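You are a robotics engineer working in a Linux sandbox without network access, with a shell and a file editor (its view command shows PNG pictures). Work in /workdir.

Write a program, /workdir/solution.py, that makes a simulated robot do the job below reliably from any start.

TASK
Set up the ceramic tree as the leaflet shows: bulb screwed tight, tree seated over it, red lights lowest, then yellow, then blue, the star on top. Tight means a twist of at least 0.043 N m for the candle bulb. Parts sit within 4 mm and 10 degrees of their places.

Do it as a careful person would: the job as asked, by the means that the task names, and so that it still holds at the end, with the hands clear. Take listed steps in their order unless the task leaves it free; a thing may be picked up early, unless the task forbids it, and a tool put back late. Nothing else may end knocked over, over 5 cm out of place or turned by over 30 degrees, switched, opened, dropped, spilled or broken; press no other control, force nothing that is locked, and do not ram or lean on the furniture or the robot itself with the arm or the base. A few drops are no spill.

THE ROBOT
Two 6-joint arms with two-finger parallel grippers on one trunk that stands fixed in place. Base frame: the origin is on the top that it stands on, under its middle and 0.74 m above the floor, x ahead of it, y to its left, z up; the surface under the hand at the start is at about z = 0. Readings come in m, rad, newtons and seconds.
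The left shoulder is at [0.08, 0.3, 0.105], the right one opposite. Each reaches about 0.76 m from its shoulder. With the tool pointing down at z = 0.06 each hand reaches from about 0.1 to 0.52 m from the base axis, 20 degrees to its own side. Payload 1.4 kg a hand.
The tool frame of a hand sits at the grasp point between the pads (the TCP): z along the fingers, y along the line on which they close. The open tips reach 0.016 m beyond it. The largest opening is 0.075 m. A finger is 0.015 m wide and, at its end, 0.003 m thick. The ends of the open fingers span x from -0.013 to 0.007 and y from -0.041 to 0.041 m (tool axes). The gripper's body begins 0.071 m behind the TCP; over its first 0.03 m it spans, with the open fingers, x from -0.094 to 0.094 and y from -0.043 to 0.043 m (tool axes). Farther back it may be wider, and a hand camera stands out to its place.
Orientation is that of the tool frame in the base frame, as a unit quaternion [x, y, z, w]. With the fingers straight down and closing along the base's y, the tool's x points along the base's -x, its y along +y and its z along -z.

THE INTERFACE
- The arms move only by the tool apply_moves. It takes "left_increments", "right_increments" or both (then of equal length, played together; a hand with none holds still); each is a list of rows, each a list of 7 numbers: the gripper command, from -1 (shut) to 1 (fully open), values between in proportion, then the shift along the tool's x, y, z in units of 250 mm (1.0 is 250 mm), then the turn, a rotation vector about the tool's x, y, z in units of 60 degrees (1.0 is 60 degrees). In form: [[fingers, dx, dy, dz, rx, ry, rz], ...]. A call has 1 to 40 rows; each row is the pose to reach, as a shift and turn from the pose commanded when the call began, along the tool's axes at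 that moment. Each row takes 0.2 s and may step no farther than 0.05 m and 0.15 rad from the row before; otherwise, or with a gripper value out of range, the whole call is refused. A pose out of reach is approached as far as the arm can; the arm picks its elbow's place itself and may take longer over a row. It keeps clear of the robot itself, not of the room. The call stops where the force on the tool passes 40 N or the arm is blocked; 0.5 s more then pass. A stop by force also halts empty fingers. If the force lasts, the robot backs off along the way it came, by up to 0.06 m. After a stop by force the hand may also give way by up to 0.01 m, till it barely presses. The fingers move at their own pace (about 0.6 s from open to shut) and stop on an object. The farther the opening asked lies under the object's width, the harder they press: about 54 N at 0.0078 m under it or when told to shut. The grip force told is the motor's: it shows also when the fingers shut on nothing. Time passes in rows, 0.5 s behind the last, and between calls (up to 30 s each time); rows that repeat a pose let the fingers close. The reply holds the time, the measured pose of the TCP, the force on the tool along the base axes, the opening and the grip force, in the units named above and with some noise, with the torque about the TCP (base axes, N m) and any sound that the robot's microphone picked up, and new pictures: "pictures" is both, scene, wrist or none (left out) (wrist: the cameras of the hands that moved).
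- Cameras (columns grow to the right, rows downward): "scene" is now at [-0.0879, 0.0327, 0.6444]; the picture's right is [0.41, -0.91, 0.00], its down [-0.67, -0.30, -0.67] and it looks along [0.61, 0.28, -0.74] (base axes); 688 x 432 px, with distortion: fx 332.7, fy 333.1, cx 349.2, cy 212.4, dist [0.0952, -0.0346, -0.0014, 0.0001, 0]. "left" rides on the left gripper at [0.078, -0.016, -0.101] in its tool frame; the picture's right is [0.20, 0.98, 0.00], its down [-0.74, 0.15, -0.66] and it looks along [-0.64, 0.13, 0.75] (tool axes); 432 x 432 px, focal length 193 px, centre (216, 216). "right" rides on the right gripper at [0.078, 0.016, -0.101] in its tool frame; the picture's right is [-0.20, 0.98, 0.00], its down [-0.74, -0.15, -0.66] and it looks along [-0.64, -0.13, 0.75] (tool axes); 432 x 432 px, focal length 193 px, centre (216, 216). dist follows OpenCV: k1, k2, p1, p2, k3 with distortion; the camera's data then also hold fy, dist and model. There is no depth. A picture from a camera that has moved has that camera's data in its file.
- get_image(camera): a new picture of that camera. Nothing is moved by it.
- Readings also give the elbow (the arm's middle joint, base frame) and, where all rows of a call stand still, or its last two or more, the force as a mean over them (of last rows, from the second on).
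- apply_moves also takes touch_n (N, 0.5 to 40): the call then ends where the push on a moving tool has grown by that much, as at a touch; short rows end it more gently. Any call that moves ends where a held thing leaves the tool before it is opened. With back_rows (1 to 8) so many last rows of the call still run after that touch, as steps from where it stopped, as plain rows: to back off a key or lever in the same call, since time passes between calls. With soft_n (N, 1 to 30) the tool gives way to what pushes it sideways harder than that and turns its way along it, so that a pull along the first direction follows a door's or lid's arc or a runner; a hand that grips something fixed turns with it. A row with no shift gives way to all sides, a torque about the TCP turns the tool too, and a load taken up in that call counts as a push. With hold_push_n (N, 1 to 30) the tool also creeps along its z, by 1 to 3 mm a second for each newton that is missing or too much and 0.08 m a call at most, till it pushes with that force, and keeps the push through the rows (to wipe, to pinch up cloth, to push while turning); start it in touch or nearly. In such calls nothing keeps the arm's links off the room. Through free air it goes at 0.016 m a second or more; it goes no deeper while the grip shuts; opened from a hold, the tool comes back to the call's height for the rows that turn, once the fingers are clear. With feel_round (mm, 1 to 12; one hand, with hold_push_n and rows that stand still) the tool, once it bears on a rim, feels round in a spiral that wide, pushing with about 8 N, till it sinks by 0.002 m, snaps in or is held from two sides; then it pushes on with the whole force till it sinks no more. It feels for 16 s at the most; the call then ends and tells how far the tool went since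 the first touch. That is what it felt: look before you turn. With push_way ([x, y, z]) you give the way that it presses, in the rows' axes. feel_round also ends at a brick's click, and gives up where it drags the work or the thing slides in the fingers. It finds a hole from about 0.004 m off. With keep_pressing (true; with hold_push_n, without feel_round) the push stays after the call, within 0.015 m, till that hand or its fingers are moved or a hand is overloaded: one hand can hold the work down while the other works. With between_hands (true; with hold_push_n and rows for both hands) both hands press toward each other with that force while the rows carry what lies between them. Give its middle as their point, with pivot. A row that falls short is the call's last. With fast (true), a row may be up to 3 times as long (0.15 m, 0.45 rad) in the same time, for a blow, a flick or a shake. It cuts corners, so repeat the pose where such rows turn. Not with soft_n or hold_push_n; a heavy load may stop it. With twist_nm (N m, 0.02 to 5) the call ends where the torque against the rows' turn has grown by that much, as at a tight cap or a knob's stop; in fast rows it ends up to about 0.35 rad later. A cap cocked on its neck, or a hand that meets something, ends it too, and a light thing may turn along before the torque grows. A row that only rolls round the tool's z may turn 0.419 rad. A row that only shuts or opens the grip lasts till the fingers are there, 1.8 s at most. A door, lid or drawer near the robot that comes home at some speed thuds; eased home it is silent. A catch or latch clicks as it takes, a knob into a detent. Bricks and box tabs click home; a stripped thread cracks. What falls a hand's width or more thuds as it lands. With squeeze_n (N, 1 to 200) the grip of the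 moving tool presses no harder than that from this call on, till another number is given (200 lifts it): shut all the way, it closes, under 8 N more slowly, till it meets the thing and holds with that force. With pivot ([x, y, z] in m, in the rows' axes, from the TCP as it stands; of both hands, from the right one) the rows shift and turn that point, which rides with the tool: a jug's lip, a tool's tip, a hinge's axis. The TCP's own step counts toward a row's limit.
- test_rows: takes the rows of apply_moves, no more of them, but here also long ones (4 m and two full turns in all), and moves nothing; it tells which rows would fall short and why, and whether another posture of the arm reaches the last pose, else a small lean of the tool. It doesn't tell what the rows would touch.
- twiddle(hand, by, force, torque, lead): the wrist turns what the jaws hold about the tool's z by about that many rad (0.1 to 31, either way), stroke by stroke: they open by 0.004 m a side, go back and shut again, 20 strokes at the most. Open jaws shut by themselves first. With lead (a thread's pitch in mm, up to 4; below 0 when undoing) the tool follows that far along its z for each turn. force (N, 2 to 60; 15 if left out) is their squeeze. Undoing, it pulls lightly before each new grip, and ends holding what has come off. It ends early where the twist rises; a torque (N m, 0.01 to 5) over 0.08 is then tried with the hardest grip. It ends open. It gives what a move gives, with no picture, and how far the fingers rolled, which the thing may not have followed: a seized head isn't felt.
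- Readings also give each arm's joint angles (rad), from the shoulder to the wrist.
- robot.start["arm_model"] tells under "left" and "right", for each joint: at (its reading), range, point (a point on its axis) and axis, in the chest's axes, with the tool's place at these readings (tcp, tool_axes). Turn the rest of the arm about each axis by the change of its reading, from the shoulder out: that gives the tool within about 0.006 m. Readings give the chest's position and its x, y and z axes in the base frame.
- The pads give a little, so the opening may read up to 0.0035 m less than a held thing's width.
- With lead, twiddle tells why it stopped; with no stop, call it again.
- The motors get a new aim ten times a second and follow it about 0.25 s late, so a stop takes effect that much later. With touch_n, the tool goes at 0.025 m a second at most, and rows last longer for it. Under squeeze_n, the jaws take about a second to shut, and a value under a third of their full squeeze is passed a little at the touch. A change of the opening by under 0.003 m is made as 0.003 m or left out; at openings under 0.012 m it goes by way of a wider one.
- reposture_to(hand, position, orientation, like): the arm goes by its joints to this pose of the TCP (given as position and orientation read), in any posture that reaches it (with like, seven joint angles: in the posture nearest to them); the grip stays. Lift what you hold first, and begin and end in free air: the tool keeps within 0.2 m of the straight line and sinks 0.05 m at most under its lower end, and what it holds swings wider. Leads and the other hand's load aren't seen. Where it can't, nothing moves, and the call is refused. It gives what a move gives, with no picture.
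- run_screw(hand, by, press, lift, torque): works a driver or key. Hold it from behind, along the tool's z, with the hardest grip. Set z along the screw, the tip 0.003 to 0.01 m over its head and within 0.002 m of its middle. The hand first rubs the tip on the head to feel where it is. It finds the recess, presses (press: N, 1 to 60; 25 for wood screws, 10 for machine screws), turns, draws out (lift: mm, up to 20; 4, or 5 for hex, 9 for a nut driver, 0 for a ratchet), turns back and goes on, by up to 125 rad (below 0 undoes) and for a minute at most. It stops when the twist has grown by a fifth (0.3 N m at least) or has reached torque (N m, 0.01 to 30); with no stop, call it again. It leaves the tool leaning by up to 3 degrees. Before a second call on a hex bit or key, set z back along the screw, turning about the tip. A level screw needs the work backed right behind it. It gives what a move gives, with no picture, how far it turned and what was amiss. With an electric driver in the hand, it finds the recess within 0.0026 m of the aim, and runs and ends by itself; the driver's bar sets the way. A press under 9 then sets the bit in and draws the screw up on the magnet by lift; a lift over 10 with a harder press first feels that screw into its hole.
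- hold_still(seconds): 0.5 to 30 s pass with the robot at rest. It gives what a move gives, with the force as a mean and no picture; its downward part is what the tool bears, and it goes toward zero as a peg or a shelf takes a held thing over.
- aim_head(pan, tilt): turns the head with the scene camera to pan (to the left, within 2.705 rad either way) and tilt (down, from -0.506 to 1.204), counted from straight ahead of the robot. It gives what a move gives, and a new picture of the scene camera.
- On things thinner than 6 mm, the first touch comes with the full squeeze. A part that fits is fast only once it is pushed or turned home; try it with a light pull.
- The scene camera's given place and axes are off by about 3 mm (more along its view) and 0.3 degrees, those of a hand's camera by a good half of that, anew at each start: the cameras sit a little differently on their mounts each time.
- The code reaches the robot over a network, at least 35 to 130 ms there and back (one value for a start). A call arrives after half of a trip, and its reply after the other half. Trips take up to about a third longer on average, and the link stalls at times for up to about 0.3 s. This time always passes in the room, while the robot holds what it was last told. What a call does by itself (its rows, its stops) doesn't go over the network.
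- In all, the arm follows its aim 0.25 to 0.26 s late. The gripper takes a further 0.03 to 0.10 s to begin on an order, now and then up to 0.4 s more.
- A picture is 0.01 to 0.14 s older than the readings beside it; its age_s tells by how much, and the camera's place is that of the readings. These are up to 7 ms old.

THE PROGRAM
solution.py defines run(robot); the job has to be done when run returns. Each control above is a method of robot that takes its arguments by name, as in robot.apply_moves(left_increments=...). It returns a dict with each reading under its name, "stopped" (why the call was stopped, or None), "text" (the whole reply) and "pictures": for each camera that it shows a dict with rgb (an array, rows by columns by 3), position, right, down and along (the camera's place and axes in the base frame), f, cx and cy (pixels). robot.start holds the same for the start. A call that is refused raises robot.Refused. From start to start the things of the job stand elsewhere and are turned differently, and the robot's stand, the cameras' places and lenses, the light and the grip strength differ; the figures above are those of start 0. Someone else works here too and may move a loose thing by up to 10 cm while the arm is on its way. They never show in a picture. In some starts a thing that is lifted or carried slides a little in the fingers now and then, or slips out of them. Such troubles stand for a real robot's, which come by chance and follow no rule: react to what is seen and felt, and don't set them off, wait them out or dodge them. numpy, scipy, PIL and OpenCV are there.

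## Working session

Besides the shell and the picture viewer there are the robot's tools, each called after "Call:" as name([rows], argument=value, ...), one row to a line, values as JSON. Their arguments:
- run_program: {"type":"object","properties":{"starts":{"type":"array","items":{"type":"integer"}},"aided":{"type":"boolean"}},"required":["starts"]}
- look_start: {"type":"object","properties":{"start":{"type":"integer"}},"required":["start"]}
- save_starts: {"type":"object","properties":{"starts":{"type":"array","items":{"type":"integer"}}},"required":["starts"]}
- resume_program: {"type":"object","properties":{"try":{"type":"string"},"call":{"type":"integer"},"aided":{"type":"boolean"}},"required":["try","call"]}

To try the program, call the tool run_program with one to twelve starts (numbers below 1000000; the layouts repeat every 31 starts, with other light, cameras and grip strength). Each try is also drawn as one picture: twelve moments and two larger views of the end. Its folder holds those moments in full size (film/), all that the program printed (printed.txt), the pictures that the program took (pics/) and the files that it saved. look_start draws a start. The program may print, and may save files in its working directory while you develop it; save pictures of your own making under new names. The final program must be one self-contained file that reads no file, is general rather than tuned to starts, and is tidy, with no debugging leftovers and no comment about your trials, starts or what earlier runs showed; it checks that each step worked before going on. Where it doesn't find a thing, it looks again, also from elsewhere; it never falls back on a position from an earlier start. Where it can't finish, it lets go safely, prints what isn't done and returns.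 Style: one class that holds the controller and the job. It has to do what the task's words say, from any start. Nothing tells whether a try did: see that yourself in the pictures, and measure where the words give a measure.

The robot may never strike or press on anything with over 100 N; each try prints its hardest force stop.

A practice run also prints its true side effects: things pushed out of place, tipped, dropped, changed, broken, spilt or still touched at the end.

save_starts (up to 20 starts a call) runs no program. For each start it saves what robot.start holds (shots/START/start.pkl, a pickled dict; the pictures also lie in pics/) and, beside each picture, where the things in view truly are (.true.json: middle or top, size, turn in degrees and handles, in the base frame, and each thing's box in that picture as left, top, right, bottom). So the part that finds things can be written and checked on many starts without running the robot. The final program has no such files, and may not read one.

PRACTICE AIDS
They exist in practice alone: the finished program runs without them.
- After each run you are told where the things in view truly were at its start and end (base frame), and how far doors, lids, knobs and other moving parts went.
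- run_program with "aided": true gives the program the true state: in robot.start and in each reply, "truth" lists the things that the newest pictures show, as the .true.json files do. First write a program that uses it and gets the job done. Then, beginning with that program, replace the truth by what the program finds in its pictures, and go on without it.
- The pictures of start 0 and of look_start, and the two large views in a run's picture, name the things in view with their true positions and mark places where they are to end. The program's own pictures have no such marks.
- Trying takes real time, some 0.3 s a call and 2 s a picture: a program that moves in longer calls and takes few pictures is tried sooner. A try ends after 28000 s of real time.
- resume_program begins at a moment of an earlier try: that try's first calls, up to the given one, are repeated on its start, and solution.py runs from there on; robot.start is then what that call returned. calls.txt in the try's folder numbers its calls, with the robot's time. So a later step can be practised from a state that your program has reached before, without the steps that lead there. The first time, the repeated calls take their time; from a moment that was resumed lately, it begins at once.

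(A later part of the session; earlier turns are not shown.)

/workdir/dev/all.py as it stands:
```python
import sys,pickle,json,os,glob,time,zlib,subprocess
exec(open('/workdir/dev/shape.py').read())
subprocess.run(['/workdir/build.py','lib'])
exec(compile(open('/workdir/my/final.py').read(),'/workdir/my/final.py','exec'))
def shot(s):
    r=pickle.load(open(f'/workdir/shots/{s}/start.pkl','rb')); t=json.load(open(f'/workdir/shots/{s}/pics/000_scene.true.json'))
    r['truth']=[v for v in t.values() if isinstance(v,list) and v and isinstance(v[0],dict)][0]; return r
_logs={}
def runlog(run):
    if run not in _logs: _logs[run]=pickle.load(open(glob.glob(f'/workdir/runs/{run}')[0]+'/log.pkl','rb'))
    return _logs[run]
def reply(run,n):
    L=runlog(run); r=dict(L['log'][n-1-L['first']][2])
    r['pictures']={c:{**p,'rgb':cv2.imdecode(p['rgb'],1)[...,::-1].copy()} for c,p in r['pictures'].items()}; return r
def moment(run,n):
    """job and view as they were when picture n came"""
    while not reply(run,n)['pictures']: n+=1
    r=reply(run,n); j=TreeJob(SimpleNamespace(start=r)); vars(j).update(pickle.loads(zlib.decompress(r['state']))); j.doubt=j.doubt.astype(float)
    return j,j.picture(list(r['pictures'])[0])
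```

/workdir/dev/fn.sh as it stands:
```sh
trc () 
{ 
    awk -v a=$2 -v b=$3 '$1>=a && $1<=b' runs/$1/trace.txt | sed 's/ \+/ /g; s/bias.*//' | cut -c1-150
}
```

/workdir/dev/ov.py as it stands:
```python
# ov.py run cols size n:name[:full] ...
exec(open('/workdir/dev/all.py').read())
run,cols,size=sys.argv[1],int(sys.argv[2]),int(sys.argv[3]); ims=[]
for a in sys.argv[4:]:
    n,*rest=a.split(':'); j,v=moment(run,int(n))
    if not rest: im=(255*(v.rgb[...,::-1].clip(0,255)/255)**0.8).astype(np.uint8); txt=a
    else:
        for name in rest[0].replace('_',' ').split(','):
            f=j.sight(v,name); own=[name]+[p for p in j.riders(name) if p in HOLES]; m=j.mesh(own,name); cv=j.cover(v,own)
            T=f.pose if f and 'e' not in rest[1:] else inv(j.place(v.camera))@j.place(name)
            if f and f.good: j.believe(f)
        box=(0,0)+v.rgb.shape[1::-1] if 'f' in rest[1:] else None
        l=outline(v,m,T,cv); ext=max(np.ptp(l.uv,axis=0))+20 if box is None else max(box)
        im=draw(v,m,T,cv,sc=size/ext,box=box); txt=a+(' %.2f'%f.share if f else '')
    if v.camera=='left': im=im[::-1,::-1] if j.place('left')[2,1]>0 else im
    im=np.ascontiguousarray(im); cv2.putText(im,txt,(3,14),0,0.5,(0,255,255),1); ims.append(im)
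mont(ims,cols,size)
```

```bash
cd /workdir; cat dev/tt.py; python3 dev/tt.py 020_start11 225 366 tree; python3 dev/tt.py 020_start11 225 366 foot
```

```text
# tt.py run first last name : true pose over calls (nearest to the TCP)
import sys,pickle,numpy as np
L=pickle.load(open(f'/workdir/runs/{sys.argv[1]}/log.pkl','rb')); last=None
for n in range(int(sys.argv[2]),min(int(sys.argv[3]),len(L['log'])+L['first'])+1):
    r=L['log'][n-1-L['first']][2]; ts=[t for t in r.get('truth',[]) if sys.argv[4] in t['name']]
    if ts:
        t=min(ts,key=lambda t:np.linalg.norm(np.subtract(t['centre'],r['left_position'])))
        print(n,t['centre'],t['yaw'],t['tilt'],'tcp',np.round(r['left_position'],3),r['left_grip_width'],r['left_contact_force'])
225 [0.52, 0.188, 0.144] -176.0 0 tcp [0.522 0.187 0.232] 0.0235 [1.5, 0.4, -4.1]
226 [0.52, 0.188, 0.139] -176.0 1 tcp [0.522 0.186 0.227] 0.0235 [1.8, 0.4, -4.0]
227 [0.519, 0.188, 0.138] -176.0 1 tcp [0.521 0.186 0.226] 0.0235 [1.1, 0.5, -4.3]
228 [0.519, 0.188, 0.138] -176.0 1 tcp [0.522 0.187 0.226] 0.0235 [1.1, 0.2, -4.4]
229 [0.519, 0.188, 0.138] -176.0 1 tcp [0.522 0.187 0.226] 0.0235 [0.8, -0.4, -4.9]
230 [0.519, 0.188, 0.138] -176.0 0 tcp [0.522 0.187 0.226] 0.0235 [0.2, 0.0, -5.2]
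231 [0.521, 0.187, 0.133] -177.0 1 tcp [0.523 0.185 0.22 ] 0.0235 [1.1, 0.3, -1.0]
232 [0.52, 0.186, 0.132] -178.0 1 tcp [0.522 0.185 0.218] 0.0235 [-1.1, -0.2, 0.3]
233 [0.52, 0.186, 0.132] -178.0 1 tcp [0.522 0.185 0.218] 0.0235 [-1.8, -1.1, -0.3]
234 [0.52, 0.186, 0.132] -178.0 1 tcp [0.522 0.185 0.218] 0.0235 [-0.7, -0.4, 0.6]
235 [0.52, 0.186, 0.132] -178.0 1 tcp [0.522 0.184 0.218] 0.0235 [0.2, 0.0, 1.3]
236 [0.52, 0.186, 0.132] -178.0 1 tcp [0.522 0.185 0.218] 0.0504 [0.3, -0.4, -0.3]
237 [0.52, 0.186, 0.132] -178.0 1 tcp [0.506 0.197 0.261] 0.0504 [0.6, -0.2, 0.0]
238 [0.52, 0.186, 0.132] -178.0 1 tcp [0.506 0.197 0.261] 0.0504 [-0.3, -0.8, -1.2]
239 [0.52, 0.186, 0.132] -178.0 1 tcp [0.269 0.281 0.204] 0.0504 [-0.8, -1.8, 0.3]
240 [0.52, 0.186, 0.132] -178.0 1 tcp [0.269 0.28  0.203] 0.0504 [-0.3, -0.4, 0.2]
241 [0.24, 0.05, 0.035] 175.0 0 tcp [0.31  0.05  0.086] 0.0244 [0.4, 0.0, 1.8]
242 [0.24, 0.05, 0.035] 175.0 0 tcp [0.309 0.05  0.084] 0.0244 [-0.4, 0.0, -0.9]
243 [0.24, 0.05, 0.035] 175.0 0 tcp [0.309 0.05  0.084] 0.0244 [-0.9, 1.1, -1.0]
244 [0.24, 0.05, 0.035] 175.0 0 tcp [0.319 0.04  0.059] 0.0244 [0.6, -0.6, 0.1]
245 [0.24, 0.05, 0.035] 175.0 0 tcp [0.319 0.04  0.059] 0.0244 [0.2, 0.2, 1.1]
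246 [0.24, 0.05, 0.035] 175.0 0 tcp [0.324 0.034 0.039] 0.0244 [-0.1, -0.5, 0.9]
247 [0.24, 0.05, 0.035] 175.0 0 tcp [0.324 0.034 0.039] 0.0244 [-0.9, 0.4, 0.3]
248 [0.24, 0.05, 0.035] 175.0 0 tcp [0.323 0.034 0.038] 0.011 [0.2, 0.7, 0.4]
249 [0.24, 0.05, 0.035] 175.0 0 tcp [0.323 0.034 0.038] 0.011 [0.7, 0.7, -0.3]
250 [0.24, 0.05, 0.035] 175.0 0 tcp [0.323 0.036 0.055] 0.011 [1.1, -0.4, -1.1]
251 [0.24, 0.05, 0.035] 175.0 0 tcp [0.323 0.036 0.092] 0.011 [0.5, -0.3, -1.1]
252 [0.24, 0.05, 0.035] 175.0 0 tcp [0.323 0.036 0.092] 0.011 [0.2, -0.2, -1.4]
253 [0.52, 0.186, 0.132] -178.0 1 tcp [0.4  0.22 0.11] 0.011 [0.5, -0.6, -0.1]
254 [0.52, 0.186, 0.132] -178.0 1 tcp [0.4  0.22 0.11] 0.011 [0.6, 0.2, -0.8]
255 [0.52, 0.186, 0.132] -178.0 1 tcp [0.401 0.239 0.113] 0.011 [0.5, 0.3, 0.1]
256 [0.52, 0.186, 0.132] -178.0 1 tcp [0.42  0.239 0.116] 0.011 [-1.3, 0.2, -0.6]
257 [0.52, 0.186, 0.132] -178.0 1 tcp [0.444 0.24  0.116] 0.011 [-1.7, 0.3, -1.0]
258 [0.52, 0.186, 0.132] -178.0 1 tcp [0.466 0.239 0.116] 0.011 [-1.2, 0.1, 0.3]
259 [0.52, 0.186, 0.132] -178.0 1 tcp [0.466 0.24  0.107] 0.011 [1.0, 0.1, 0.3]
260 [0.52, 0.186, 0.132] -178.0 1 tcp [0.466 0.24  0.107] 0.011 [0.4, 0.3, 1.2]
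261 [0.52, 0.186, 0.132] -178.0 1 tcp [0.467 0.239 0.094] 0.011 [0.2, 0.5, 0.6]
262 [0.52, 0.186, 0.132] -178.0 1 tcp [0.465 0.241 0.091] 0.011 [-5.6, -1.7, -2.5]
263 [0.52, 0.186, 0.132] -178.0 1 tcp [0.465 0.239 0.092] 0.011 [-0.5, -0.6, 0.0]
264 [0.52, 0.186, 0.132] -178.0 1 tcp [0.465 0.239 0.093] 0.011 [-1.0, -0.7, -0.7]
265 [0.52, 0.186, 0.132] -178.0 1 tcp [0.465 0.239 0.093] 0.011 [-0.6, 0.1, -0.5]
266 [0.519, 0.186, 0.132] -179.0 1 tcp [0.465 0.239 0.086] 0.011 [1.0, 0.7, 0.9]
267 [0.52, 0.186, 0.132] -179.0 1 tcp [0.466 0.239 0.083] 0.011 [1.0, -0.2, 0.9]
268 [0.52, 0.186, 0.132] -179.0 1 tcp [0.466 0.239 0.083] 0.011 [-0.5, 0.1, 1.7]
269 [0.52, 0.186, 0.132] -179.0 1 tcp [0.466 0.239 0.083] 0.011 [-0.7, 0.4, -0.8]
270 [0.52, 0.186, 0.132] -179.0 1 tcp [0.467 0.238 0.083] 0.0179 [-1.3, -0.4, -0.6]
271 [0.52, 0.186, 0.132] -179.0 1 tcp [0.455 0.246 0.111] 0.0179 [-0.4, -0.4, -0.5]
272 [0.52, 0.186, 0.132] -179.0 1 tcp [0.455 0.246 0.111] 0.0179 [-0.2, -0.2, -1.2]
273 [0.52, 0.186, 0.132] -179.0 1 tcp [0.392 0.119 0.087] 0.0239 [-0.3, 2.1, -1.9]
274 [0.52, 0.186, 0.132] -179.0 1 tcp [0.392 0.119 0.082] 0.0239 [-1.8, 0.5, 0.2]
275 [0.52, 0.186, 0.132] -179.0 1 tcp [0.392 0.119 0.082] 0.0239 [-1.6, 1.5, 0.2]
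276 [0.521, 0.188, 0.027] 171.0 0 tcp [0.405 0.112 0.059] 0.0239 [0.7, 1.2, 1.1]
277 [0.521, 0.188, 0.027] 171.0 0 tcp [0.405 0.112 0.059] 0.0239 [-0.4, 0.5, 0.4]
278 [0.521, 0.188, 0.027] 171.0 0 tcp [0.41  0.11  0.039] 0.0239 [0.4, 0.1, 0.9]
279 [0.521, 0.188, 0.027] 171.0 0 tcp [0.41  0.109 0.037] 0.0239 [-0.2, 0.8, 0.2]
280 [0.521, 0.188, 0.027] 171.0 0 tcp [0.41  0.108 0.038] 0.0239 [-1.5, 0.6, 0.4]
281 [0.521, 0.188, 0.027] 171.0 0 tcp [0.411 0.108 0.038] 0.0239 [-1.1, 0.1, -0.3]
282 [0.521, 0.188, 0.027] 171.0 0 tcp [0.411 0.108 0.038] 0.0113 [-0.5, 0.1, 0.6]
283 [0.521, 0.188, 0.027] 171.0 0 tcp [0.411 0.108 0.038] 0.0113 [-1.4, 0.6, 0.6]
284 [0.521, 0.188, 0.027] 171.0 0 tcp [0.411 0.109 0.054] 0.0113 [0.2, 0.3, -0.9]
285 [0.52, 0.186, 0.132] -179.0 1 tcp [0.411 0.109 0.094] 0.0113 [-2.1, 1.6, -1.4]
286 [0.52, 0.186, 0.132] -179.0 1 tcp [0.412 0.109 0.094] 0.0113 [-0.8, -0.1, -1.5]
287 [0.52, 0.186, 0.132] -179.0 1 tcp [0.453 0.121 0.106] 0.0113 [-1.9, 1.8, -1.4]
288 [0.52, 0.186, 0.132] -179.0 1 tcp [0.453 0.121 0.106] 0.0113 [-1.9, 2.2, 0.9]
289 [0.52, 0.186, 0.132] -179.0 1 tcp [0.456 0.122 0.105] 0.0113 [0.3, -0.4, -0.7]
290 [0.52, 0.186, 0.132] -179.0 1 tcp [0.459 0.125 0.108] 0.0113 [-0.9, 1.9, -0.2]
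291 [0.52, 0.186, 0.132] -179.0 1 tcp [0.464 0.126 0.11 ] 0.0113 [0.6, -0.6, -0.2]
292 [0.52, 0.186, 0.132] -179.0 1 tcp [0.469 0.129 0.114] 0.0113 [0.7, 0.5, -0.1]
293 [0.52, 0.186, 0.132] -179.0 1 tcp [0.468 0.128 0.104] 0.0113 [1.5, -0.7, 0.5]
294 [0.52, 0.186, 0.132] -179.0 1 tcp [0.468 0.128 0.104] 0.0113 [0.1, -0.3, 0.9]
295 [0.52, 0.186, 0.132] -179.0 1 tcp [0.465 0.128 0.088] 0.0113 [-0.5, 0.4, -1.3]
296 [0.52, 0.186, 0.132] -179.0 1 tcp [0.466 0.129 0.09 ] 0.0113 [0.5, -1.1, -0.6]
297 [0.52, 0.186, 0.132] -179.0 1 tcp [0.467 0.13  0.092] 0.0113 [-0.9, 0.5, -2.1]
298 [0.52, 0.186, 0.132] -179.0 1 tcp [0.465 0.129 0.092] 0.0113 [-1.7, 0.8, -0.9]
299 [0.52, 0.186, 0.132] -179.0 1 tcp [0.467 0.128 0.094] 0.0113 [-2.0, 1.3, -1.2]
300 [0.52, 0.186, 0.132] -179.0 1 tcp [0.466 0.128 0.094] 0.0113 [-1.4, 1.6, -0.7]
301 [0.52, 0.186, 0.132] -179.0 1 tcp [0.466 0.128 0.094] 0.0113 [0.8, -0.5, 0.9]
302 [0.52, 0.186, 0.132] -179.0 1 tcp [0.466 0.128 0.094] 0.0113 [-0.1, -0.5, 1.2]
303 [0.52, 0.186, 0.132] -179.0 1 tcp [0.466 0.128 0.094] 0.0113 [0.0, -0.5, 1.5]
304 [0.52, 0.186, 0.132] -179.0 1 tcp [0.465 0.13  0.089] 0.0113 [2.2, -1.1, -0.2]
305 [0.52, 0.186, 0.132] -179.0 1 tcp [0.466 0.129 0.089] 0.0113 [-0.8, -0.8, -1.0]
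306 [0.52, 0.186, 0.132] -179.0 1 tcp [0.466 0.129 0.092] 0.0113 [-0.4, 0.5, 0.2]
307 [0.52, 0.186, 0.132] -179.0 1 tcp [0.466 0.129 0.092] 0.0113 [0.0, 0.5, -1.5]
308 [0.52, 0.186, 0.132] -179.0 1 tcp [0.466 0.129 0.086] 0.0113 [0.8, -1.9, 2.0]
309 [0.52, 0.186, 0.132] -180.0 1 tcp [0.466 0.131 0.081] 0.0113 [1.2, -0.8, 0.4]
310 [0.52, 0.186, 0.132] -180.0 1 tcp [0.466 0.131 0.081] 0.0113 [0.5, -1.3, -0.4]
311 [0.519, 0.186, 0.132] 180.0 1 tcp [0.465 0.131 0.08 ] 0.0113 [1.1, -0.9, 0.7]
312 [0.519, 0.186, 0.132] 180.0 1 tcp [0.465 0.131 0.08 ] 0.0184 [1.0, -1.1, 0.2]
313 [0.519, 0.186, 0.132] 180.0 1 tcp [0.455 0.121 0.113] 0.0184 [-0.2, -0.2, -0.9]
314 [0.519, 0.186, 0.132] 180.0 1 tcp [0.455 0.121 0.113] 0.0184 [-0.2, 0.9, -0.2]
315 [0.519, 0.186, 0.132] 180.0 1 tcp [0.456 0.192 0.26 ] 0.0453 [0.9, -0.6, 0.8]
316 [0.519, 0.186, 0.132] 180.0 1 tcp [0.456 0.192 0.26 ] 0.0453 [1.6, -0.4, 0.8]
317 [0.519, 0.186, 0.132] 180.0 1 tcp [0.456 0.196 0.273] 0.0453 [-1.6, -1.0, -1.3]
318 [0.519, 0.186, 0.132] 180.0 1 tcp [0.479 0.198 0.268] 0.0453 [-1.2, -0.5, -1.6]
319 [0.519, 0.186, 0.132] 180.0 1 tcp [0.498 0.198 0.258] 0.0453 [-1.7, -1.1, -1.6]
320 [0.519, 0.186, 0.132] 180.0 1 tcp [0.518 0.198 0.249] 0.0453 [-6.0, -2.9, -4.5]
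321 [0.519, 0.186, 0.132] 180.0 1 tcp [0.518 0.199 0.249] 0.0453 [-2.5, 0.0, -1.6]
322 [0.519, 0.186, 0.132] 180.0 1 tcp [0.518 0.199 0.249] 0.0453 [-1.2, -1.0, -1.6]
323 [0.519, 0.186, 0.132] 180.0 1 tcp [0.522 0.185 0.215] 0.0453 [2.4, 1.1, 1.1]
324 [0.519, 0.186, 0.132] 180.0 1 tcp [0.522 0.186 0.218] 0.0453 [-1.3, -0.5, -0.7]
325 [0.519, 0.186, 0.132] 180.0 1 tcp [0.522 0.185 0.216] 0.0453 [2.2, 1.5, 0.9]
326 [0.519, 0.186, 0.132] 180.0 1 tcp [0.522 0.185 0.216] 0.0453 [1.8, 1.7, 1.0]
327 [0.519, 0.186, 0.132] 180.0 1 tcp [0.521 0.185 0.217] 0.0453 [-1.3, -0.5, -1.0]
328 [0.519, 0.186, 0.132] 180.0 1 tcp [0.521 0.184 0.217] 0.0453 [1.1, 0.8, 0.3]
329 [0.519, 0.186, 0.132] 180.0 1 tcp [0.521 0.184 0.217] 0.0453 [1.2, 1.0, 0.9]
330 [0.52, 0.186, 0.132] 180.0 1 tcp [0.521 0.184 0.217] 0.0232 [2.2, 0.8, 1.8]
331 [0.523, 0.181, 0.133] -151.0 1 tcp [0.524 0.181 0.222] 0.0232 [2.4, 0.4, 0.3]
332 [0.523, 0.181, 0.133] -151.0 1 tcp [0.524 0.181 0.222] 0.0232 [2.8, -0.6, -0.9]
333 [0.525, 0.19, 0.134] -119.0 0 tcp [0.524 0.189 0.223] 0.0232 [1.2, 0.5, -0.3]
334 [0.525, 0.19, 0.134] -119.0 0 tcp [0.524 0.189 0.223] 0.0232 [0.8, 0.3, -0.9]
335 [0.521, 0.19, 0.132] -89.0 1 tcp [0.519 0.19  0.22 ] 0.0232 [0.0, 0.1, -1.6]
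336 [0.521, 0.19, 0.132] -89.0 1 tcp [0.519 0.19  0.22 ] 0.0232 [-0.8, 0.5, -1.9]
337 [0.521, 0.193, 0.134] -60.0 0 tcp [0.518 0.19  0.22 ] 0.0232 [0.1, 0.7, -0.4]
338 [0.521, 0.193, 0.134] -60.0 0 tcp [0.518 0.19  0.22 ] 0.0232 [0.1, 1.5, -1.7]
339 [0.521, 0.192, 0.133] -60.0 0 tcp [0.519 0.19  0.22 ] 0.0232 [-0.2, 1.5, -1.1]
340 [0.522, 0.193, 0.133] -60.0 1 tcp [0.519 0.19  0.221] 0.0453 [-1.0, 1.6, -1.3]
341 [0.522, 0.193, 0.133] -60.0 1 tcp [0.506 0.176 0.268] 0.0453 [-1.5, 1.9, -0.6]
342 [0.522, 0.193, 0.133] -60.0 1 tcp [0.506 0.176 0.268] 0.0453 [-1.7, 2.1, -1.3]
343 [0.24, 0.05, 0.035] 175.0 0 tcp [0.276 0.13  0.085] 0.0242 [4.0, -1.8, 2.8]
344 [0.24, 0.05, 0.035] 175.0 0 tcp [0.275 0.13  0.083] 0.0242 [0.4, -1.2, 0.0]
345 [0.24, 0.05, 0.035] 175.0 0 tcp [0.275 0.13  0.083] 0.0242 [0.6, -0.6, 1.4]
346 [0.24, 0.05, 0.035] 175.0 0 tcp [0.285 0.125 0.056] 0.0242 [0.1, -0.3, 0.7]
347 [0.24, 0.05, 0.035] 175.0 0 tcp [0.285 0.125 0.056] 0.0242 [0.4, -0.5, 0.2]
348 [0.24, 0.05, 0.035] 175.0 0 tcp [0.291 0.119 0.039] 0.0242 [0.2, 0.3, 1.2]
349 [0.24, 0.05, 0.035] 175.0 0 tcp [0.29  0.118 0.039] 0.0242 [0.4, -0.4, 0.3]
350 [0.24, 0.05, 0.035] 175.0 0 tcp [0.29  0.118 0.039] 0.0242 [0.8, -0.9, 0.9]
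351 [0.24, 0.05, 0.035] 175.0 0 tcp [0.29  0.118 0.039] 0.0115 [1.3, -0.7, 1.8]
352 [0.24, 0.05, 0.035] 175.0 0 tcp [0.29  0.118 0.039] 0.0115 [-0.1, -1.2, 0.1]
353 [0.24, 0.05, 0.035] 175.0 0 tcp [0.289 0.119 0.057] 0.0115 [0.1, -0.3, -0.8]
354 [0.24, 0.05, 0.035] 175.0 0 tcp [0.288 0.12  0.095] 0.0115 [0.3, 0.0, -1.0]
355 [0.24, 0.05, 0.035] 175.0 0 tcp [0.288 0.12  0.095] 0.0115 [0.3, 0.5, 0.3]
356 [0.522, 0.193, 0.133] -60.0 1 tcp [0.371 0.141 0.108] 0.0115 [-1.1, 0.7, -0.1]
357 [0.522, 0.193, 0.133] -60.0 1 tcp [0.371 0.141 0.108] 0.0115 [-2.5, 0.7, -1.0]
358 [0.24, 0.05, 0.035] 175.0 0 tcp [0.33  0.132 0.102] 0.0115 [0.7, -0.8, -0.8]
359 [0.24, 0.05, 0.035] 175.0 0 tcp [0.315 0.14  0.145] 0.0115 [0.0, 0.5, -0.5]
360 [0.24, 0.05, 0.035] 175.0 0 tcp [0.315 0.14  0.145] 0.0115 [-0.6, 0.0, -0.2]
361 [0.522, 0.193, 0.133] -60.0 1 tcp [0.269 0.28  0.202] 0.0115 [-0.9, -0.9, -1.2]
362 [0.522, 0.193, 0.133] -60.0 1 tcp [0.269 0.28  0.202] 0.0115 [-0.7, -0.8, -1.4]
363 [0.522, 0.193, 0.133] -60.0 1 tcp [0.269 0.28  0.202] 0.0115 [-0.5, -1.4, -0.9]
364 [0.522, 0.193, 0.133] -60.0 1 tcp [0.396 0.247 0.146] 0.0115 [-1.1, 1.5, -0.2]
365 [0.522, 0.193, 0.133] -60.0 1 tcp [0.396 0.247 0.146] 0.0115 [0.0, 0.4, 1.1]
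366 [0.522, 0.193, 0.133] -60.0 1 tcp [0.414 0.241 0.137] 0.0115 [0.5, 0.0, 1.2]
225 [0.521, 0.188, 0.027] 171.0 0 tcp [0.522 0.187 0.232] 0.0235 [1.5, 0.4, -4.1]
226 [0.521, 0.188, 0.027] 171.0 0 tcp [0.522 0.186 0.227] 0.0235 [1.8, 0.4, -4.0]
227 [0.521, 0.188, 0.027] 171.0 0 tcp [0.521 0.186 0.226] 0.0235 [1.1, 0.5, -4.3]
228 [0.521, 0.188, 0.027] 171.0 0 tcp [0.522 0.187 0.226] 0.0235 [1.1, 0.2, -4.4]
229 [0.521, 0.188, 0.027] 171.0 0 tcp [0.522 0.187 0.226] 0.0235 [0.8, -0.4, -4.9]
230 [0.521, 0.188, 0.027] 171.0 0 tcp [0.522 0.187 0.226] 0.0235 [0.2, 0.0, -5.2]
231 [0.521, 0.188, 0.027] 171.0 0 tcp [0.523 0.185 0.22 ] 0.0235 [1.1, 0.3, -1.0]
232 [0.521, 0.188, 0.027] 171.0 0 tcp [0.522 0.185 0.218] 0.0235 [-1.1, -0.2, 0.3]
233 [0.521, 0.188, 0.027] 171.0 0 tcp [0.522 0.185 0.218] 0.0235 [-1.8, -1.1, -0.3]
234 [0.521, 0.188, 0.027] 171.0 0 tcp [0.522 0.185 0.218] 0.0235 [-0.7, -0.4, 0.6]
235 [0.521, 0.188, 0.027] 171.0 0 tcp [0.522 0.184 0.218] 0.0235 [0.2, 0.0, 1.3]
236 [0.521, 0.188, 0.027] 171.0 0 tcp [0.522 0.185 0.218] 0.0504 [0.3, -0.4, -0.3]
237 [0.521, 0.188, 0.027] 171.0 0 tcp [0.506 0.197 0.261] 0.0504 [0.6, -0.2, 0.0]
238 [0.521, 0.188, 0.027] 171.0 0 tcp [0.506 0.197 0.261] 0.0504 [-0.3, -0.8, -1.2]
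239 [0.521, 0.188, 0.027] 171.0 0 tcp [0.269 0.281 0.204] 0.0504 [-0.8, -1.8, 0.3]
240 [0.521, 0.188, 0.027] 171.0 0 tcp [0.269 0.28  0.203] 0.0504 [-0.3, -0.4, 0.2]
241 [0.521, 0.188, 0.027] 171.0 0 tcp [0.31  0.05  0.086] 0.0244 [0.4, 0.0, 1.8]
242 [0.521, 0.188, 0.027] 171.0 0 tcp [0.309 0.05  0.084] 0.0244 [-0.4, 0.0, -0.9]
243 [0.521, 0.188, 0.027] 171.0 0 tcp [0.309 0.05  0.084] 0.0244 [-0.9, 1.1, -1.0]
244 [0.521, 0.188, 0.027] 171.0 0 tcp [0.319 0.04  0.059] 0.0244 [0.6, -0.6, 0.1]
245 [0.521, 0.188, 0.027] 171.0 0 tcp [0.319 0.04  0.059] 0.0244 [0.2, 0.2, 1.1]
246 [0.521, 0.188, 0.027] 171.0 0 tcp [0.324 0.034 0.039] 0.0244 [-0.1, -0.5, 0.9]
247 [0.521, 0.188, 0.027] 171.0 0 tcp [0.324 0.034 0.039] 0.0244 [-0.9, 0.4, 0.3]
248 [0.521, 0.188, 0.027] 171.0 0 tcp [0.323 0.034 0.038] 0.011 [0.2, 0.7, 0.4]
249 [0.521, 0.188, 0.027] 171.0 0 tcp [0.323 0.034 0.038] 0.011 [0.7, 0.7, -0.3]
250 [0.521, 0.188, 0.027] 171.0 0 tcp [0.323 0.036 0.055] 0.011 [1.1, -0.4, -1.1]
251 [0.521, 0.188, 0.027] 171.0 0 tcp [0.323 0.036 0.092] 0.011 [0.5, -0.3, -1.1]
252 [0.521, 0.188, 0.027] 171.0 0 tcp [0.323 0.036 0.092] 0.011 [0.2, -0.2, -1.4]
253 [0.521, 0.188, 0.027] 171.0 0 tcp [0.4  0.22 0.11] 0.011 [0.5, -0.6, -0.1]
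254 [0.521, 0.188, 0.027] 171.0 0 tcp [0.4  0.22 0.11] 0.011 [0.6, 0.2, -0.8]
255 [0.521, 0.188, 0.027] 171.0 0 tcp [0.401 0.239 0.113] 0.011 [0.5, 0.3, 0.1]
256 [0.521, 0.188, 0.027] 171.0 0 tcp [0.42  0.239 0.116] 0.011 [-1.3, 0.2, -0.6]
257 [0.521, 0.188, 0.027] 171.0 0 tcp [0.444 0.24  0.116] 0.011 [-1.7, 0.3, -1.0]
258 [0.521, 0.188, 0.027] 171.0 0 tcp [0.466 0.239 0.116] 0.011 [-1.2, 0.1, 0.3]
259 [0.521, 0.188, 0.027] 171.0 0 tcp [0.466 0.24  0.107] 0.011 [1.0, 0.1, 0.3]
260 [0.521, 0.188, 0.027] 171.0 0 tcp [0.466 0.24  0.107] 0.011 [0.4, 0.3, 1.2]
261 [0.521, 0.188, 0.027] 171.0 0 tcp [0.467 0.239 0.094] 0.011 [0.2, 0.5, 0.6]
262 [0.521, 0.188, 0.027] 171.0 0 tcp [0.465 0.241 0.091] 0.011 [-5.6, -1.7, -2.5]
263 [0.521, 0.188, 0.027] 171.0 0 tcp [0.465 0.239 0.092] 0.011 [-0.5, -0.6, 0.0]
264 [0.521, 0.188, 0.027] 171.0 0 tcp [0.465 0.239 0.093] 0.011 [-1.0, -0.7, -0.7]
265 [0.521, 0.188, 0.027] 171.0 0 tcp [0.465 0.239 0.093] 0.011 [-0.6, 0.1, -0.5]
266 [0.521, 0.188, 0.027] 171.0 0 tcp [0.465 0.239 0.086] 0.011 [1.0, 0.7, 0.9]
267 [0.521, 0.188, 0.027] 171.0 0 tcp [0.466 0.239 0.083] 0.011 [1.0, -0.2, 0.9]
268 [0.521, 0.188, 0.027] 171.0 0 tcp [0.466 0.239 0.083] 0.011 [-0.5, 0.1, 1.7]
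269 [0.521, 0.188, 0.027] 171.0 0 tcp [0.466 0.239 0.083] 0.011 [-0.7, 0.4, -0.8]
270 [0.521, 0.188, 0.027] 171.0 0 tcp [0.467 0.238 0.083] 0.0179 [-1.3, -0.4, -0.6]
271 [0.521, 0.188, 0.027] 171.0 0 tcp [0.455 0.246 0.111] 0.0179 [-0.4, -0.4, -0.5]
272 [0.521, 0.188, 0.027] 171.0 0 tcp [0.455 0.246 0.111] 0.0179 [-0.2, -0.2, -1.2]
273 [0.521, 0.188, 0.027] 171.0 0 tcp [0.392 0.119 0.087] 0.0239 [-0.3, 2.1, -1.9]
274 [0.521, 0.188, 0.027] 171.0 0 tcp [0.392 0.119 0.082] 0.0239 [-1.8, 0.5, 0.2]
275 [0.521, 0.188, 0.027] 171.0 0 tcp [0.392 0.119 0.082] 0.0239 [-1.6, 1.5, 0.2]
276 [0.521, 0.188, 0.027] 171.0 0 tcp [0.405 0.112 0.059] 0.0239 [0.7, 1.2, 1.1]
277 [0.521, 0.188, 0.027] 171.0 0 tcp [0.405 0.112 0.059] 0.0239 [-0.4, 0.5, 0.4]
278 [0.521, 0.188, 0.027] 171.0 0 tcp [0.41  0.11  0.039] 0.0239 [0.4, 0.1, 0.9]
279 [0.521, 0.188, 0.027] 171.0 0 tcp [0.41  0.109 0.037] 0.0239 [-0.2, 0.8, 0.2]
280 [0.521, 0.188, 0.027] 171.0 0 tcp [0.41  0.108 0.038] 0.0239 [-1.5, 0.6, 0.4]
281 [0.521, 0.188, 0.027] 171.0 0 tcp [0.411 0.108 0.038] 0.0239 [-1.1, 0.1, -0.3]
282 [0.521, 0.188, 0.027] 171.0 0 tcp [0.411 0.108 0.038] 0.0113 [-0.5, 0.1, 0.6]
283 [0.521, 0.188, 0.027] 171.0 0 tcp [0.411 0.108 0.038] 0.0113 [-1.4, 0.6, 0.6]
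284 [0.521, 0.188, 0.027] 171.0 0 tcp [0.411 0.109 0.054] 0.0113 [0.2, 0.3, -0.9]
285 [0.521, 0.188, 0.027] 171.0 0 tcp [0.411 0.109 0.094] 0.0113 [-2.1, 1.6, -1.4]
286 [0.521, 0.188, 0.027] 171.0 0 tcp [0.412 0.109 0.094] 0.0113 [-0.8, -0.1, -1.5]
287 [0.521, 0.188, 0.027] 171.0 0 tcp [0.453 0.121 0.106] 0.0113 [-1.9, 1.8, -1.4]
288 [0.521, 0.188, 0.027] 171.0 0 tcp [0.453 0.121 0.106] 0.0113 [-1.9, 2.2, 0.9]
289 [0.521, 0.188, 0.027] 171.0 0 tcp [0.456 0.122 0.105] 0.0113 [0.3, -0.4, -0.7]
290 [0.521, 0.188, 0.027] 171.0 0 tcp [0.459 0.125 0.108] 0.0113 [-0.9, 1.9, -0.2]
291 [0.521, 0.188, 0.027] 171.0 0 tcp [0.464 0.126 0.11 ] 0.0113 [0.6, -0.6, -0.2]
292 [0.521, 0.188, 0.027] 171.0 0 tcp [0.469 0.129 0.114] 0.0113 [0.7, 0.5, -0.1]
293 [0.521, 0.188, 0.027] 171.0 0 tcp [0.468 0.128 0.104] 0.0113 [1.5, -0.7, 0.5]
294 [0.521, 0.188, 0.027] 171.0 0 tcp [0.468 0.128 0.104] 0.0113 [0.1, -0.3, 0.9]
295 [0.521, 0.188, 0.027] 171.0 0 tcp [0.465 0.128 0.088] 0.0113 [-0.5, 0.4, -1.3]
296 [0.521, 0.188, 0.027] 171.0 0 tcp [0.466 0.129 0.09 ] 0.0113 [0.5, -1.1, -0.6]
297 [0.521, 0.188, 0.027] 171.0 0 tcp [0.467 0.13  0.092] 0.0113 [-0.9, 0.5, -2.1]
298 [0.521, 0.188, 0.027] 171.0 0 tcp [0.465 0.129 0.092] 0.0113 [-1.7, 0.8, -0.9]
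299 [0.521, 0.188, 0.027] 171.0 0 tcp [0.467 0.128 0.094] 0.0113 [-2.0, 1.3, -1.2]
300 [0.521, 0.188, 0.027] 171.0 0 tcp [0.466 0.128 0.094] 0.0113 [-1.4, 1.6, -0.7]
301 [0.521, 0.188, 0.027] 171.0 0 tcp [0.466 0.128 0.094] 0.0113 [0.8, -0.5, 0.9]
302 [0.521, 0.188, 0.027] 171.0 0 tcp [0.466 0.128 0.094] 0.0113 [-0.1, -0.5, 1.2]
303 [0.521, 0.188, 0.027] 171.0 0 tcp [0.466 0.128 0.094] 0.0113 [0.0, -0.5, 1.5]
304 [0.521, 0.188, 0.027] 171.0 0 tcp [0.465 0.13  0.089] 0.0113 [2.2, -1.1, -0.2]
305 [0.521, 0.188, 0.027] 171.0 0 tcp [0.466 0.129 0.089] 0.0113 [-0.8, -0.8, -1.0]
306 [0.521, 0.188, 0.027] 171.0 0 tcp [0.466 0.129 0.092] 0.0113 [-0.4, 0.5, 0.2]
307 [0.521, 0.188, 0.027] 171.0 0 tcp [0.466 0.129 0.092] 0.0113 [0.0, 0.5, -1.5]
308 [0.521, 0.188, 0.027] 171.0 0 tcp [0.466 0.129 0.086] 0.0113 [0.8, -1.9, 2.0]
309 [0.521, 0.188, 0.027] 171.0 0 tcp [0.466 0.131 0.081] 0.0113 [1.2, -0.8, 0.4]
310 [0.521, 0.188, 0.027] 171.0 0 tcp [0.466 0.131 0.081] 0.0113 [0.5, -1.3, -0.4]
311 [0.521, 0.188, 0.027] 171.0 0 tcp [0.465 0.131 0.08 ] 0.0113 [1.1, -0.9, 0.7]
312 [0.521, 0.188, 0.027] 171.0 0 tcp [0.465 0.131 0.08 ] 0.0184 [1.0, -1.1, 0.2]
313 [0.521, 0.188, 0.027] 171.0 0 tcp [0.455 0.121 0.113] 0.0184 [-0.2, -0.2, -0.9]
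314 [0.521, 0.188, 0.027] 171.0 0 tcp [0.455 0.121 0.113] 0.0184 [-0.2, 0.9, -0.2]
315 [0.521, 0.188, 0.027] 171.0 0 tcp [0.456 0.192 0.26 ] 0.0453 [0.9, -0.6, 0.8]
316 [0.521, 0.188, 0.027] 171.0 0 tcp [0.456 0.192 0.26 ] 0.0453 [1.6, -0.4, 0.8]
317 [0.521, 0.188, 0.027] 171.0 0 tcp [0.456 0.196 0.273] 0.0453 [-1.6, -1.0, -1.3]
318 [0.521, 0.188, 0.027] 171.0 0 tcp [0.479 0.198 0.268] 0.0453 [-1.2, -0.5, -1.6]
319 [0.521, 0.188, 0.027] 171.0 0 tcp [0.498 0.198 0.258] 0.0453 [-1.7, -1.1, -1.6]
320 [0.521, 0.188, 0.027] 171.0 0 tcp [0.518 0.198 0.249] 0.0453 [-6.0, -2.9, -4.5]
321 [0.521, 0.188, 0.027] 171.0 0 tcp [0.518 0.199 0.249] 0.0453 [-2.5, 0.0, -1.6]
322 [0.521, 0.188, 0.027] 171.0 0 tcp [0.518 0.199 0.249] 0.0453 [-1.2, -1.0, -1.6]
323 [0.521, 0.188, 0.027] 171.0 0 tcp [0.522 0.185 0.215] 0.0453 [2.4, 1.1, 1.1]
324 [0.521, 0.188, 0.027] 171.0 0 tcp [0.522 0.186 0.218] 0.0453 [-1.3, -0.5, -0.7]
325 [0.521, 0.188, 0.027] 171.0 0 tcp [0.522 0.185 0.216] 0.0453 [2.2, 1.5, 0.9]
326 [0.521, 0.188, 0.027] 171.0 0 tcp [0.522 0.185 0.216] 0.0453 [1.8, 1.7, 1.0]
327 [0.521, 0.188, 0.027] 171.0 0 tcp [0.521 0.185 0.217] 0.0453 [-1.3, -0.5, -1.0]
328 [0.521, 0.188, 0.027] 171.0 0 tcp [0.521 0.184 0.217] 0.0453 [1.1, 0.8, 0.3]
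329 [0.521, 0.188, 0.027] 171.0 0 tcp [0.521 0.184 0.217] 0.0453 [1.2, 1.0, 0.9]
330 [0.521, 0.188, 0.027] 171.0 0 tcp [0.521 0.184 0.217] 0.0232 [2.2, 0.8, 1.8]
331 [0.521, 0.188, 0.027] 171.0 0 tcp [0.524 0.181 0.222] 0.0232 [2.4, 0.4, 0.3]
332 [0.521, 0.188, 0.027] 171.0 0 tcp [0.524 0.181 0.222] 0.0232 [2.8, -0.6, -0.9]
333 [0.521, 0.188, 0.027] 171.0 0 tcp [0.524 0.189 0.223] 0.0232 [1.2, 0.5, -0.3]
334 [0.521, 0.188, 0.027] 171.0 0 tcp [0.524 0.189 0.223] 0.0232 [0.8, 0.3, -0.9]
335 [0.521, 0.188, 0.027] 171.0 0 tcp [0.519 0.19  0.22 ] 0.0232 [0.0, 0.1, -1.6]
336 [0.521, 0.188, 0.027] 171.0 0 tcp [0.519 0.19  0.22 ] 0.0232 [-0.8, 0.5, -1.9]
337 [0.521, 0.188, 0.027] 171.0 0 tcp [0.518 0.19  0.22 ] 0.0232 [0.1, 0.7, -0.4]
338 [0.521, 0.188, 0.027] 171.0 0 tcp [0.518 0.19  0.22 ] 0.0232 [0.1, 1.5, -1.7]
339 [0.521, 0.188, 0.027] 171.0 0 tcp [0.519 0.19  0.22 ] 0.0232 [-0.2, 1.5, -1.1]
340 [0.521, 0.188, 0.027] 171.0 0 tcp [0.519 0.19  0.221] 0.0453 [-1.0, 1.6, -1.3]
341 [0.521, 0.188, 0.027] 171.0 0 tcp [0.506 0.176 0.268] 0.0453 [-1.5, 1.9, -0.6]
342 [0.521, 0.188, 0.027] 171.0 0 tcp [0.506 0.176 0.268] 0.0453 [-1.7, 2.1, -1.3]
343 [0.521, 0.188, 0.027] 171.0 0 tcp [0.276 0.13  0.085] 0.0242 [4.0, -1.8, 2.8]
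344 [0.521, 0.188, 0.027] 171.0 0 tcp [0.275 0.13  0.083] 0.0242 [0.4, -1.2, 0.0]
345 [0.521, 0.188, 0.027] 171.0 0 tcp [0.275 0.13  0.083] 0.0242 [0.6, -0.6, 1.4]
346 [0.521, 0.188, 0.027] 171.0 0 tcp [0.285 0.125 0.056] 0.0242 [0.1, -0.3, 0.7]
347 [0.521, 0.188, 0.027] 171.0 0 tcp [0.285 0.125 0.056] 0.0242 [0.4, -0.5, 0.2]
348 [0.521, 0.188, 0.027] 171.0 0 tcp [0.291 0.119 0.039] 0.0242 [0.2, 0.3, 1.2]
349 [0.521, 0.188, 0.027] 171.0 0 tcp [0.29  0.118 0.039] 0.0242 [0.4, -0.4, 0.3]
350 [0.521, 0.188, 0.027] 171.0 0 tcp [0.29  0.118 0.039] 0.0242 [0.8, -0.9, 0.9]
351 [0.521, 0.188, 0.027] 171.0 0 tcp [0.29  0.118 0.039] 0.0115 [1.3, -0.7, 1.8]
352 [0.521, 0.188, 0.027] 171.0 0 tcp [0.29  0.118 0.039] 0.0115 [-0.1, -1.2, 0.1]
353 [0.521, 0.188, 0.027] 171.0 0 tcp [0.289 0.119 0.057] 0.0115 [0.1, -0.3, -0.8]
354 [0.521, 0.188, 0.027] 171.0 0 tcp [0.288 0.12  0.095] 0.0115 [0.3, 0.0, -1.0]
355 [0.521, 0.188, 0.027] 171.0 0 tcp [0.288 0.12  0.095] 0.0115 [0.3, 0.5, 0.3]
356 [0.521, 0.188, 0.027] 171.0 0 tcp [0.371 0.141 0.108] 0.0115 [-1.1, 0.7, -0.1]
357 [0.521, 0.188, 0.027] 171.0 0 tcp [0.371 0.141 0.108] 0.0115 [-2.5, 0.7, -1.0]
358 [0.521, 0.188, 0.027] 171.0 0 tcp [0.33  0.132 0.102] 0.0115 [0.7, -0.8, -0.8]
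359 [0.521, 0.188, 0.027] 171.0 0 tcp [0.315 0.14  0.145] 0.0115 [0.0, 0.5, -0.5]
360 [0.521, 0.188, 0.027] 171.0 0 tcp [0.315 0.14  0.145] 0.0115 [-0.6, 0.0, -0.2]
361 [0.521, 0.188, 0.027] 171.0 0 tcp [0.269 0.28  0.202] 0.0115 [-0.9, -0.9, -1.2]
362 [0.521, 0.188, 0.027] 171.0 0 tcp [0.269 0.28  0.202] 0.0115 [-0.7, -0.8, -1.4]
363 [0.521, 0.188, 0.027] 171.0 0 tcp [0.269 0.28  0.202] 0.0115 [-0.5, -1.4, -0.9]
364 [0.521, 0.188, 0.027] 171.0 0 tcp [0.396 0.247 0.146] 0.0115 [-1.1, 1.5, -0.2]
365 [0.521, 0.188, 0.027] 171.0 0 tcp [0.396 0.247 0.146] 0.0115 [0.0, 0.4, 1.1]
366 [0.521, 0.188, 0.027] 171.0 0 tcp [0.414 0.241 0.137] 0.0115 [0.5, 0.0, 1.2]
```

```bash
cd /workdir; . dev/fn.sh; for r in 11 18; do echo == $r; grep "saw foot" runs/020_start$r/trace.txt | awk '{print $1, $5, $(NF-2)}' | tr '\n' ';' | cut -c1-700; echo; done; trc 020_start11 205 240 | grep "saw" | sed 's/\[.*\] at/at/' | cut -c1-120
```

```text
== 11
2 0.92 4;3 0.86 2;6 0.80 1;8 0.79 1;11 0.78 2;14 0.81 2;16 0.78 -5;18 0.79 2;20 0.79 1;22 0.79 -1;24 0.79 -1;28 0.85 0;72 0.82 0;74 0.83 0;76 0.86 0;79 0.86 0;87 0.80 0;101 0.80 1;111 0.80 0;121 0.81 0;133 0.81 0;143 0.83 0;153 0.81 0;163 0.79 13;195 0.86 13;198 0.87 13;201 0.87 13;204 0.86 13;213 0.90 13;216 0.90 13;

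== 18
2 0.94 -2;3 0.87 -3;10 0.92 -4;11 0.88 -3;14 0.80 -3;16 0.81 -3;22 0.81 -2;25 0.81 1;27 0.79 3;29 0.79 1;31 0.79 1;33 0.79 2;37 0.79 5;79 0.78 4;81 0.79 3;84 0.79 3;92 0.79 1;105 0.73 0;115 0.74 0;125 0.77 0;136 0.77 0;146 0.74 0;156 0.79 0;170 0.78 0;183 0.70 10;212 0.86 10;216 0.86 10;219 0.85 10;222 0.87 10;228 0.94 10;231 0.97 10;

212 saw tree sh 0.59 n 679 sur 0.3 at [514.9 190.5 108.8] err [-4.1 0.4 0.4] 0 0.1 0
213 saw foot sh 0.90 n 68 sur 0.3 at [515. 190.4 -0. ] err [-6. 2.4 -0. ] 13 0.2 0
213 saw tree sh 0.75 n 332 sur 1.5 at [514.7 191.5 108.8] err [-4.2 1.6 0.4] 0 0.1 0
215 saw tree sh 0.58 n 680 sur 0.1 at [514.7 190.8 105.5] err [-4.2 1.7 1.1] 0 0.1 0
216 saw foot sh 0.90 n 66 sur 0.3 at [515.1 190.6 -0. ] err [-5.9 2.5 -0. ] 13 0.2 0
216 saw tree sh 0.76 n 335 sur 0.9 at [514.5 190.7 105.3] err [-4.3 1.9 0.9] 0 0.2 0
220 saw tree sh 0.60 n 666 sur 0.2 at [514.3 190.8 68.9] err [-4.3 2.8 1.5] 0 0.2 0
221 saw tree sh 0.76 n 305 sur 1.2 at [513.7 189.9 68.5] err [-4.7 2.2 1.1] 0 0.4 0
224 saw tree sh 0.59 n 680 sur 0.2 at [515.4 191.2 50.9] err [-4.6 3. 0.5] 0 0.1 0
225 saw tree sh 0.76 n 303 sur 0.8 at [515.4 190.8 50.8] err [-4.5 2.7 0.4] 0 0.1 0
229 saw tree sh 0.59 n 672 sur 0.1 at [515.3 191.1 44.7] err [-3.7 3. 0.3] 0 0.1 1
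230 saw tree sh 0.78 n 292 sur 0.7 at [515.1 191. 44.6] err [-3.8 3. 0.2] 0 0.1 0
233 saw tree sh 0.53 n 699 sur 2.1 at [514.1 192. 36.6] err [-4.8 4.3 -1.8] 1 1.3 1
234 saw tree sh 0.77 n 278 sur 1.4 at [515.3 191.1 37.4] err [-3.8 3.7 -1.1] 1 1.0 1
238 saw tree sh 0.68 n 406 sur 0.6 at [515.6 190.7 38.2] err [-3.9 3.8 -0.2] 1 0.6 1
240 saw tree sh 0.78 n 337 sur 0.4 at [515.6 190.6 38.2] err [-3.8 3.6 -0.3] 0 0.7 1
```

```bash
cd /workdir; . dev/fn.sh; trc 020_start16 290 306 | sed 's/\[.*\] at/at/' | cut -c1-120; python3 dev/tt.py 020_start16 284 306 "glazed" | awk 'NR%4==1'; python3 dev/ov.py 020_start16 3 420 298:tree:f:e 300:tree:e 303:tree:e
```

```text
290 move 2 by [ 6.6 10. 0.8] err [-0.6 0.1 -1. ] 
291 move 5 by [ -1.8 -0.1 -11. ] err [ 0.3 -2. 3. ] 
292 move 4 by [ 0.3 -2.1 3. ] err [-0.9 -1.2 1.3] 
293 saw tree sh 0.61 n 501 sur 1.6 at [492.2 113.7 36.7] err [-3.7 1.6 0.3] 1 1.4 1
293 saw red light 3 sh 0.83 n 67 sur 1.3 at [436.1 62.8 71.2] err [-3.8 1.9 0.7] -1 0.2 0
294 move 4 by [-0.4 0.2 -9.3] err [0.3 0.3 0.3] 
295 saw tree sh 0.60 n 510 sur 1.2 at [492.2 113.7 36.8] err [-3.7 1.6 0.4] 1 1.4 1
295 saw red light 3 sh 0.83 n 64 sur 1.0 at [435.4 63.5 61.1] err [-4.5 1.5 0.6] -1 0.2 0
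296 move 7 by [ 0.2 -0.3 -7.6] err [ 0.2 -0.5 -1.4] 
297 move 7 by [ 0.2 -0.7 -6.4] err [ 0.2 0.2 -3.1] 
298 sight left tree BAD sh 0.21 n 497 sur 3.5 [ 1.2 0.6 -2.8 -0.2 -0. -0.1]
298 sight left tree BAD sh 0.15 n 606 sur 1.7 slack [-11.5 -23.8 -1.2 -0.1 0. 3.8]
298 SETBACK insert the tree is not seen where it should be
298 > recover t=583
299 move 12 by [-16.3 -11.5 44.9] err [0.5 0.8 0.3] 
300 sight scene tree BAD sh 0.39 n 42 sur 3.6 [-7.3 -1.9 3.9 -0. -0. 0. ]
300 sight scene tree BAD sh 0.16 n 115 sur 3.4 [ 23.4 24.1 0.8 -0. 0. -20.8]
300 sight scene tree BAD sh 0.24 n 115 sur 1.4 [13.5 3.2 0.5 -0. -0. 4.8]
300 saw tree sh 0.80 n 49 sur 3.9 at [513.2 117.1 0. ] err [ 17.2 5.2 -28.4] -1 0.0 0
300 > survey t=588
300 > travel t=588
301 move 16 by [-146.1 240.5 69.9] err [1.3 0.1 0.9] 
302 saw board sh 0.79 n 336 sur 0.9 at [315.4 -34.1 0. ] err [-6.6 0.9 0. ] 1 0.2 0
302 saw tree sh 0.72 n 335 sur 3.6 at [513.2 119.4 0.1] err [ 17.3 7.4 -28.3] 0 0.1 0
303 saw board sh 0.84 n 398 sur 0.8 at [314.7 -33.3 -0. ] err [-7.2 1.7 -0. ] 1 0.2 0
303 sight left tree BAD sh 0.31 n 168 sur 2.5 [ 1.6 0.1 2.6 0. -0.1 -0.3]
303 > set_light 4 t=594
303 > insert red light 3 tree t=594
303 > travel tree t=594
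304 move 13 by [ 133.1 -159.3 -85.1] err [ 2.4 0.5 -1.4] 
305 sight left tree BAD sh 0.17 n 833 sur 1.4 [-2.7 -1.4 0.8 -0. 0.1 -0.2]
305 sight left tree BAD sh 0.26 n 692 sur 3.0 slack [ 1. 20. 3.8 0.3 -0.2 -20.4]
306 move 3 by [-13.8 37.2 13.6] err [-3.4 2.2 0.5] 
306 SETBACK travel the tree has moved
306 > recover t=602
284 [0.498, 0.111, 0.13] 176.0 1 tcp [ 0.314 -0.086  0.103] 0.0108 [0.4, 0.5, -0.6]
288 [0.498, 0.111, 0.13] 176.0 1 tcp [0.422 0.034 0.116] 0.0108 [-1.8, 2.3, -2.1]
292 [0.498, 0.111, 0.13] 176.0 1 tcp [0.434 0.053 0.105] 0.0108 [-3.2, 4.3, -0.8]
296 [0.496, 0.112, 0.122] 172.0 0 tcp [0.433 0.053 0.089] 0.0108 [0.6, -1.5, 0.0]
300 [0.496, 0.112, 0.122] 172.0 0 tcp [0.416 0.04  0.13 ] 0.0108 [-0.6, 0.8, -0.7]
304 [0.496, 0.112, 0.122] 172.0 0 tcp [0.4   0.12  0.115] 0.0108 [-0.6, 0.9, 0.3]
```

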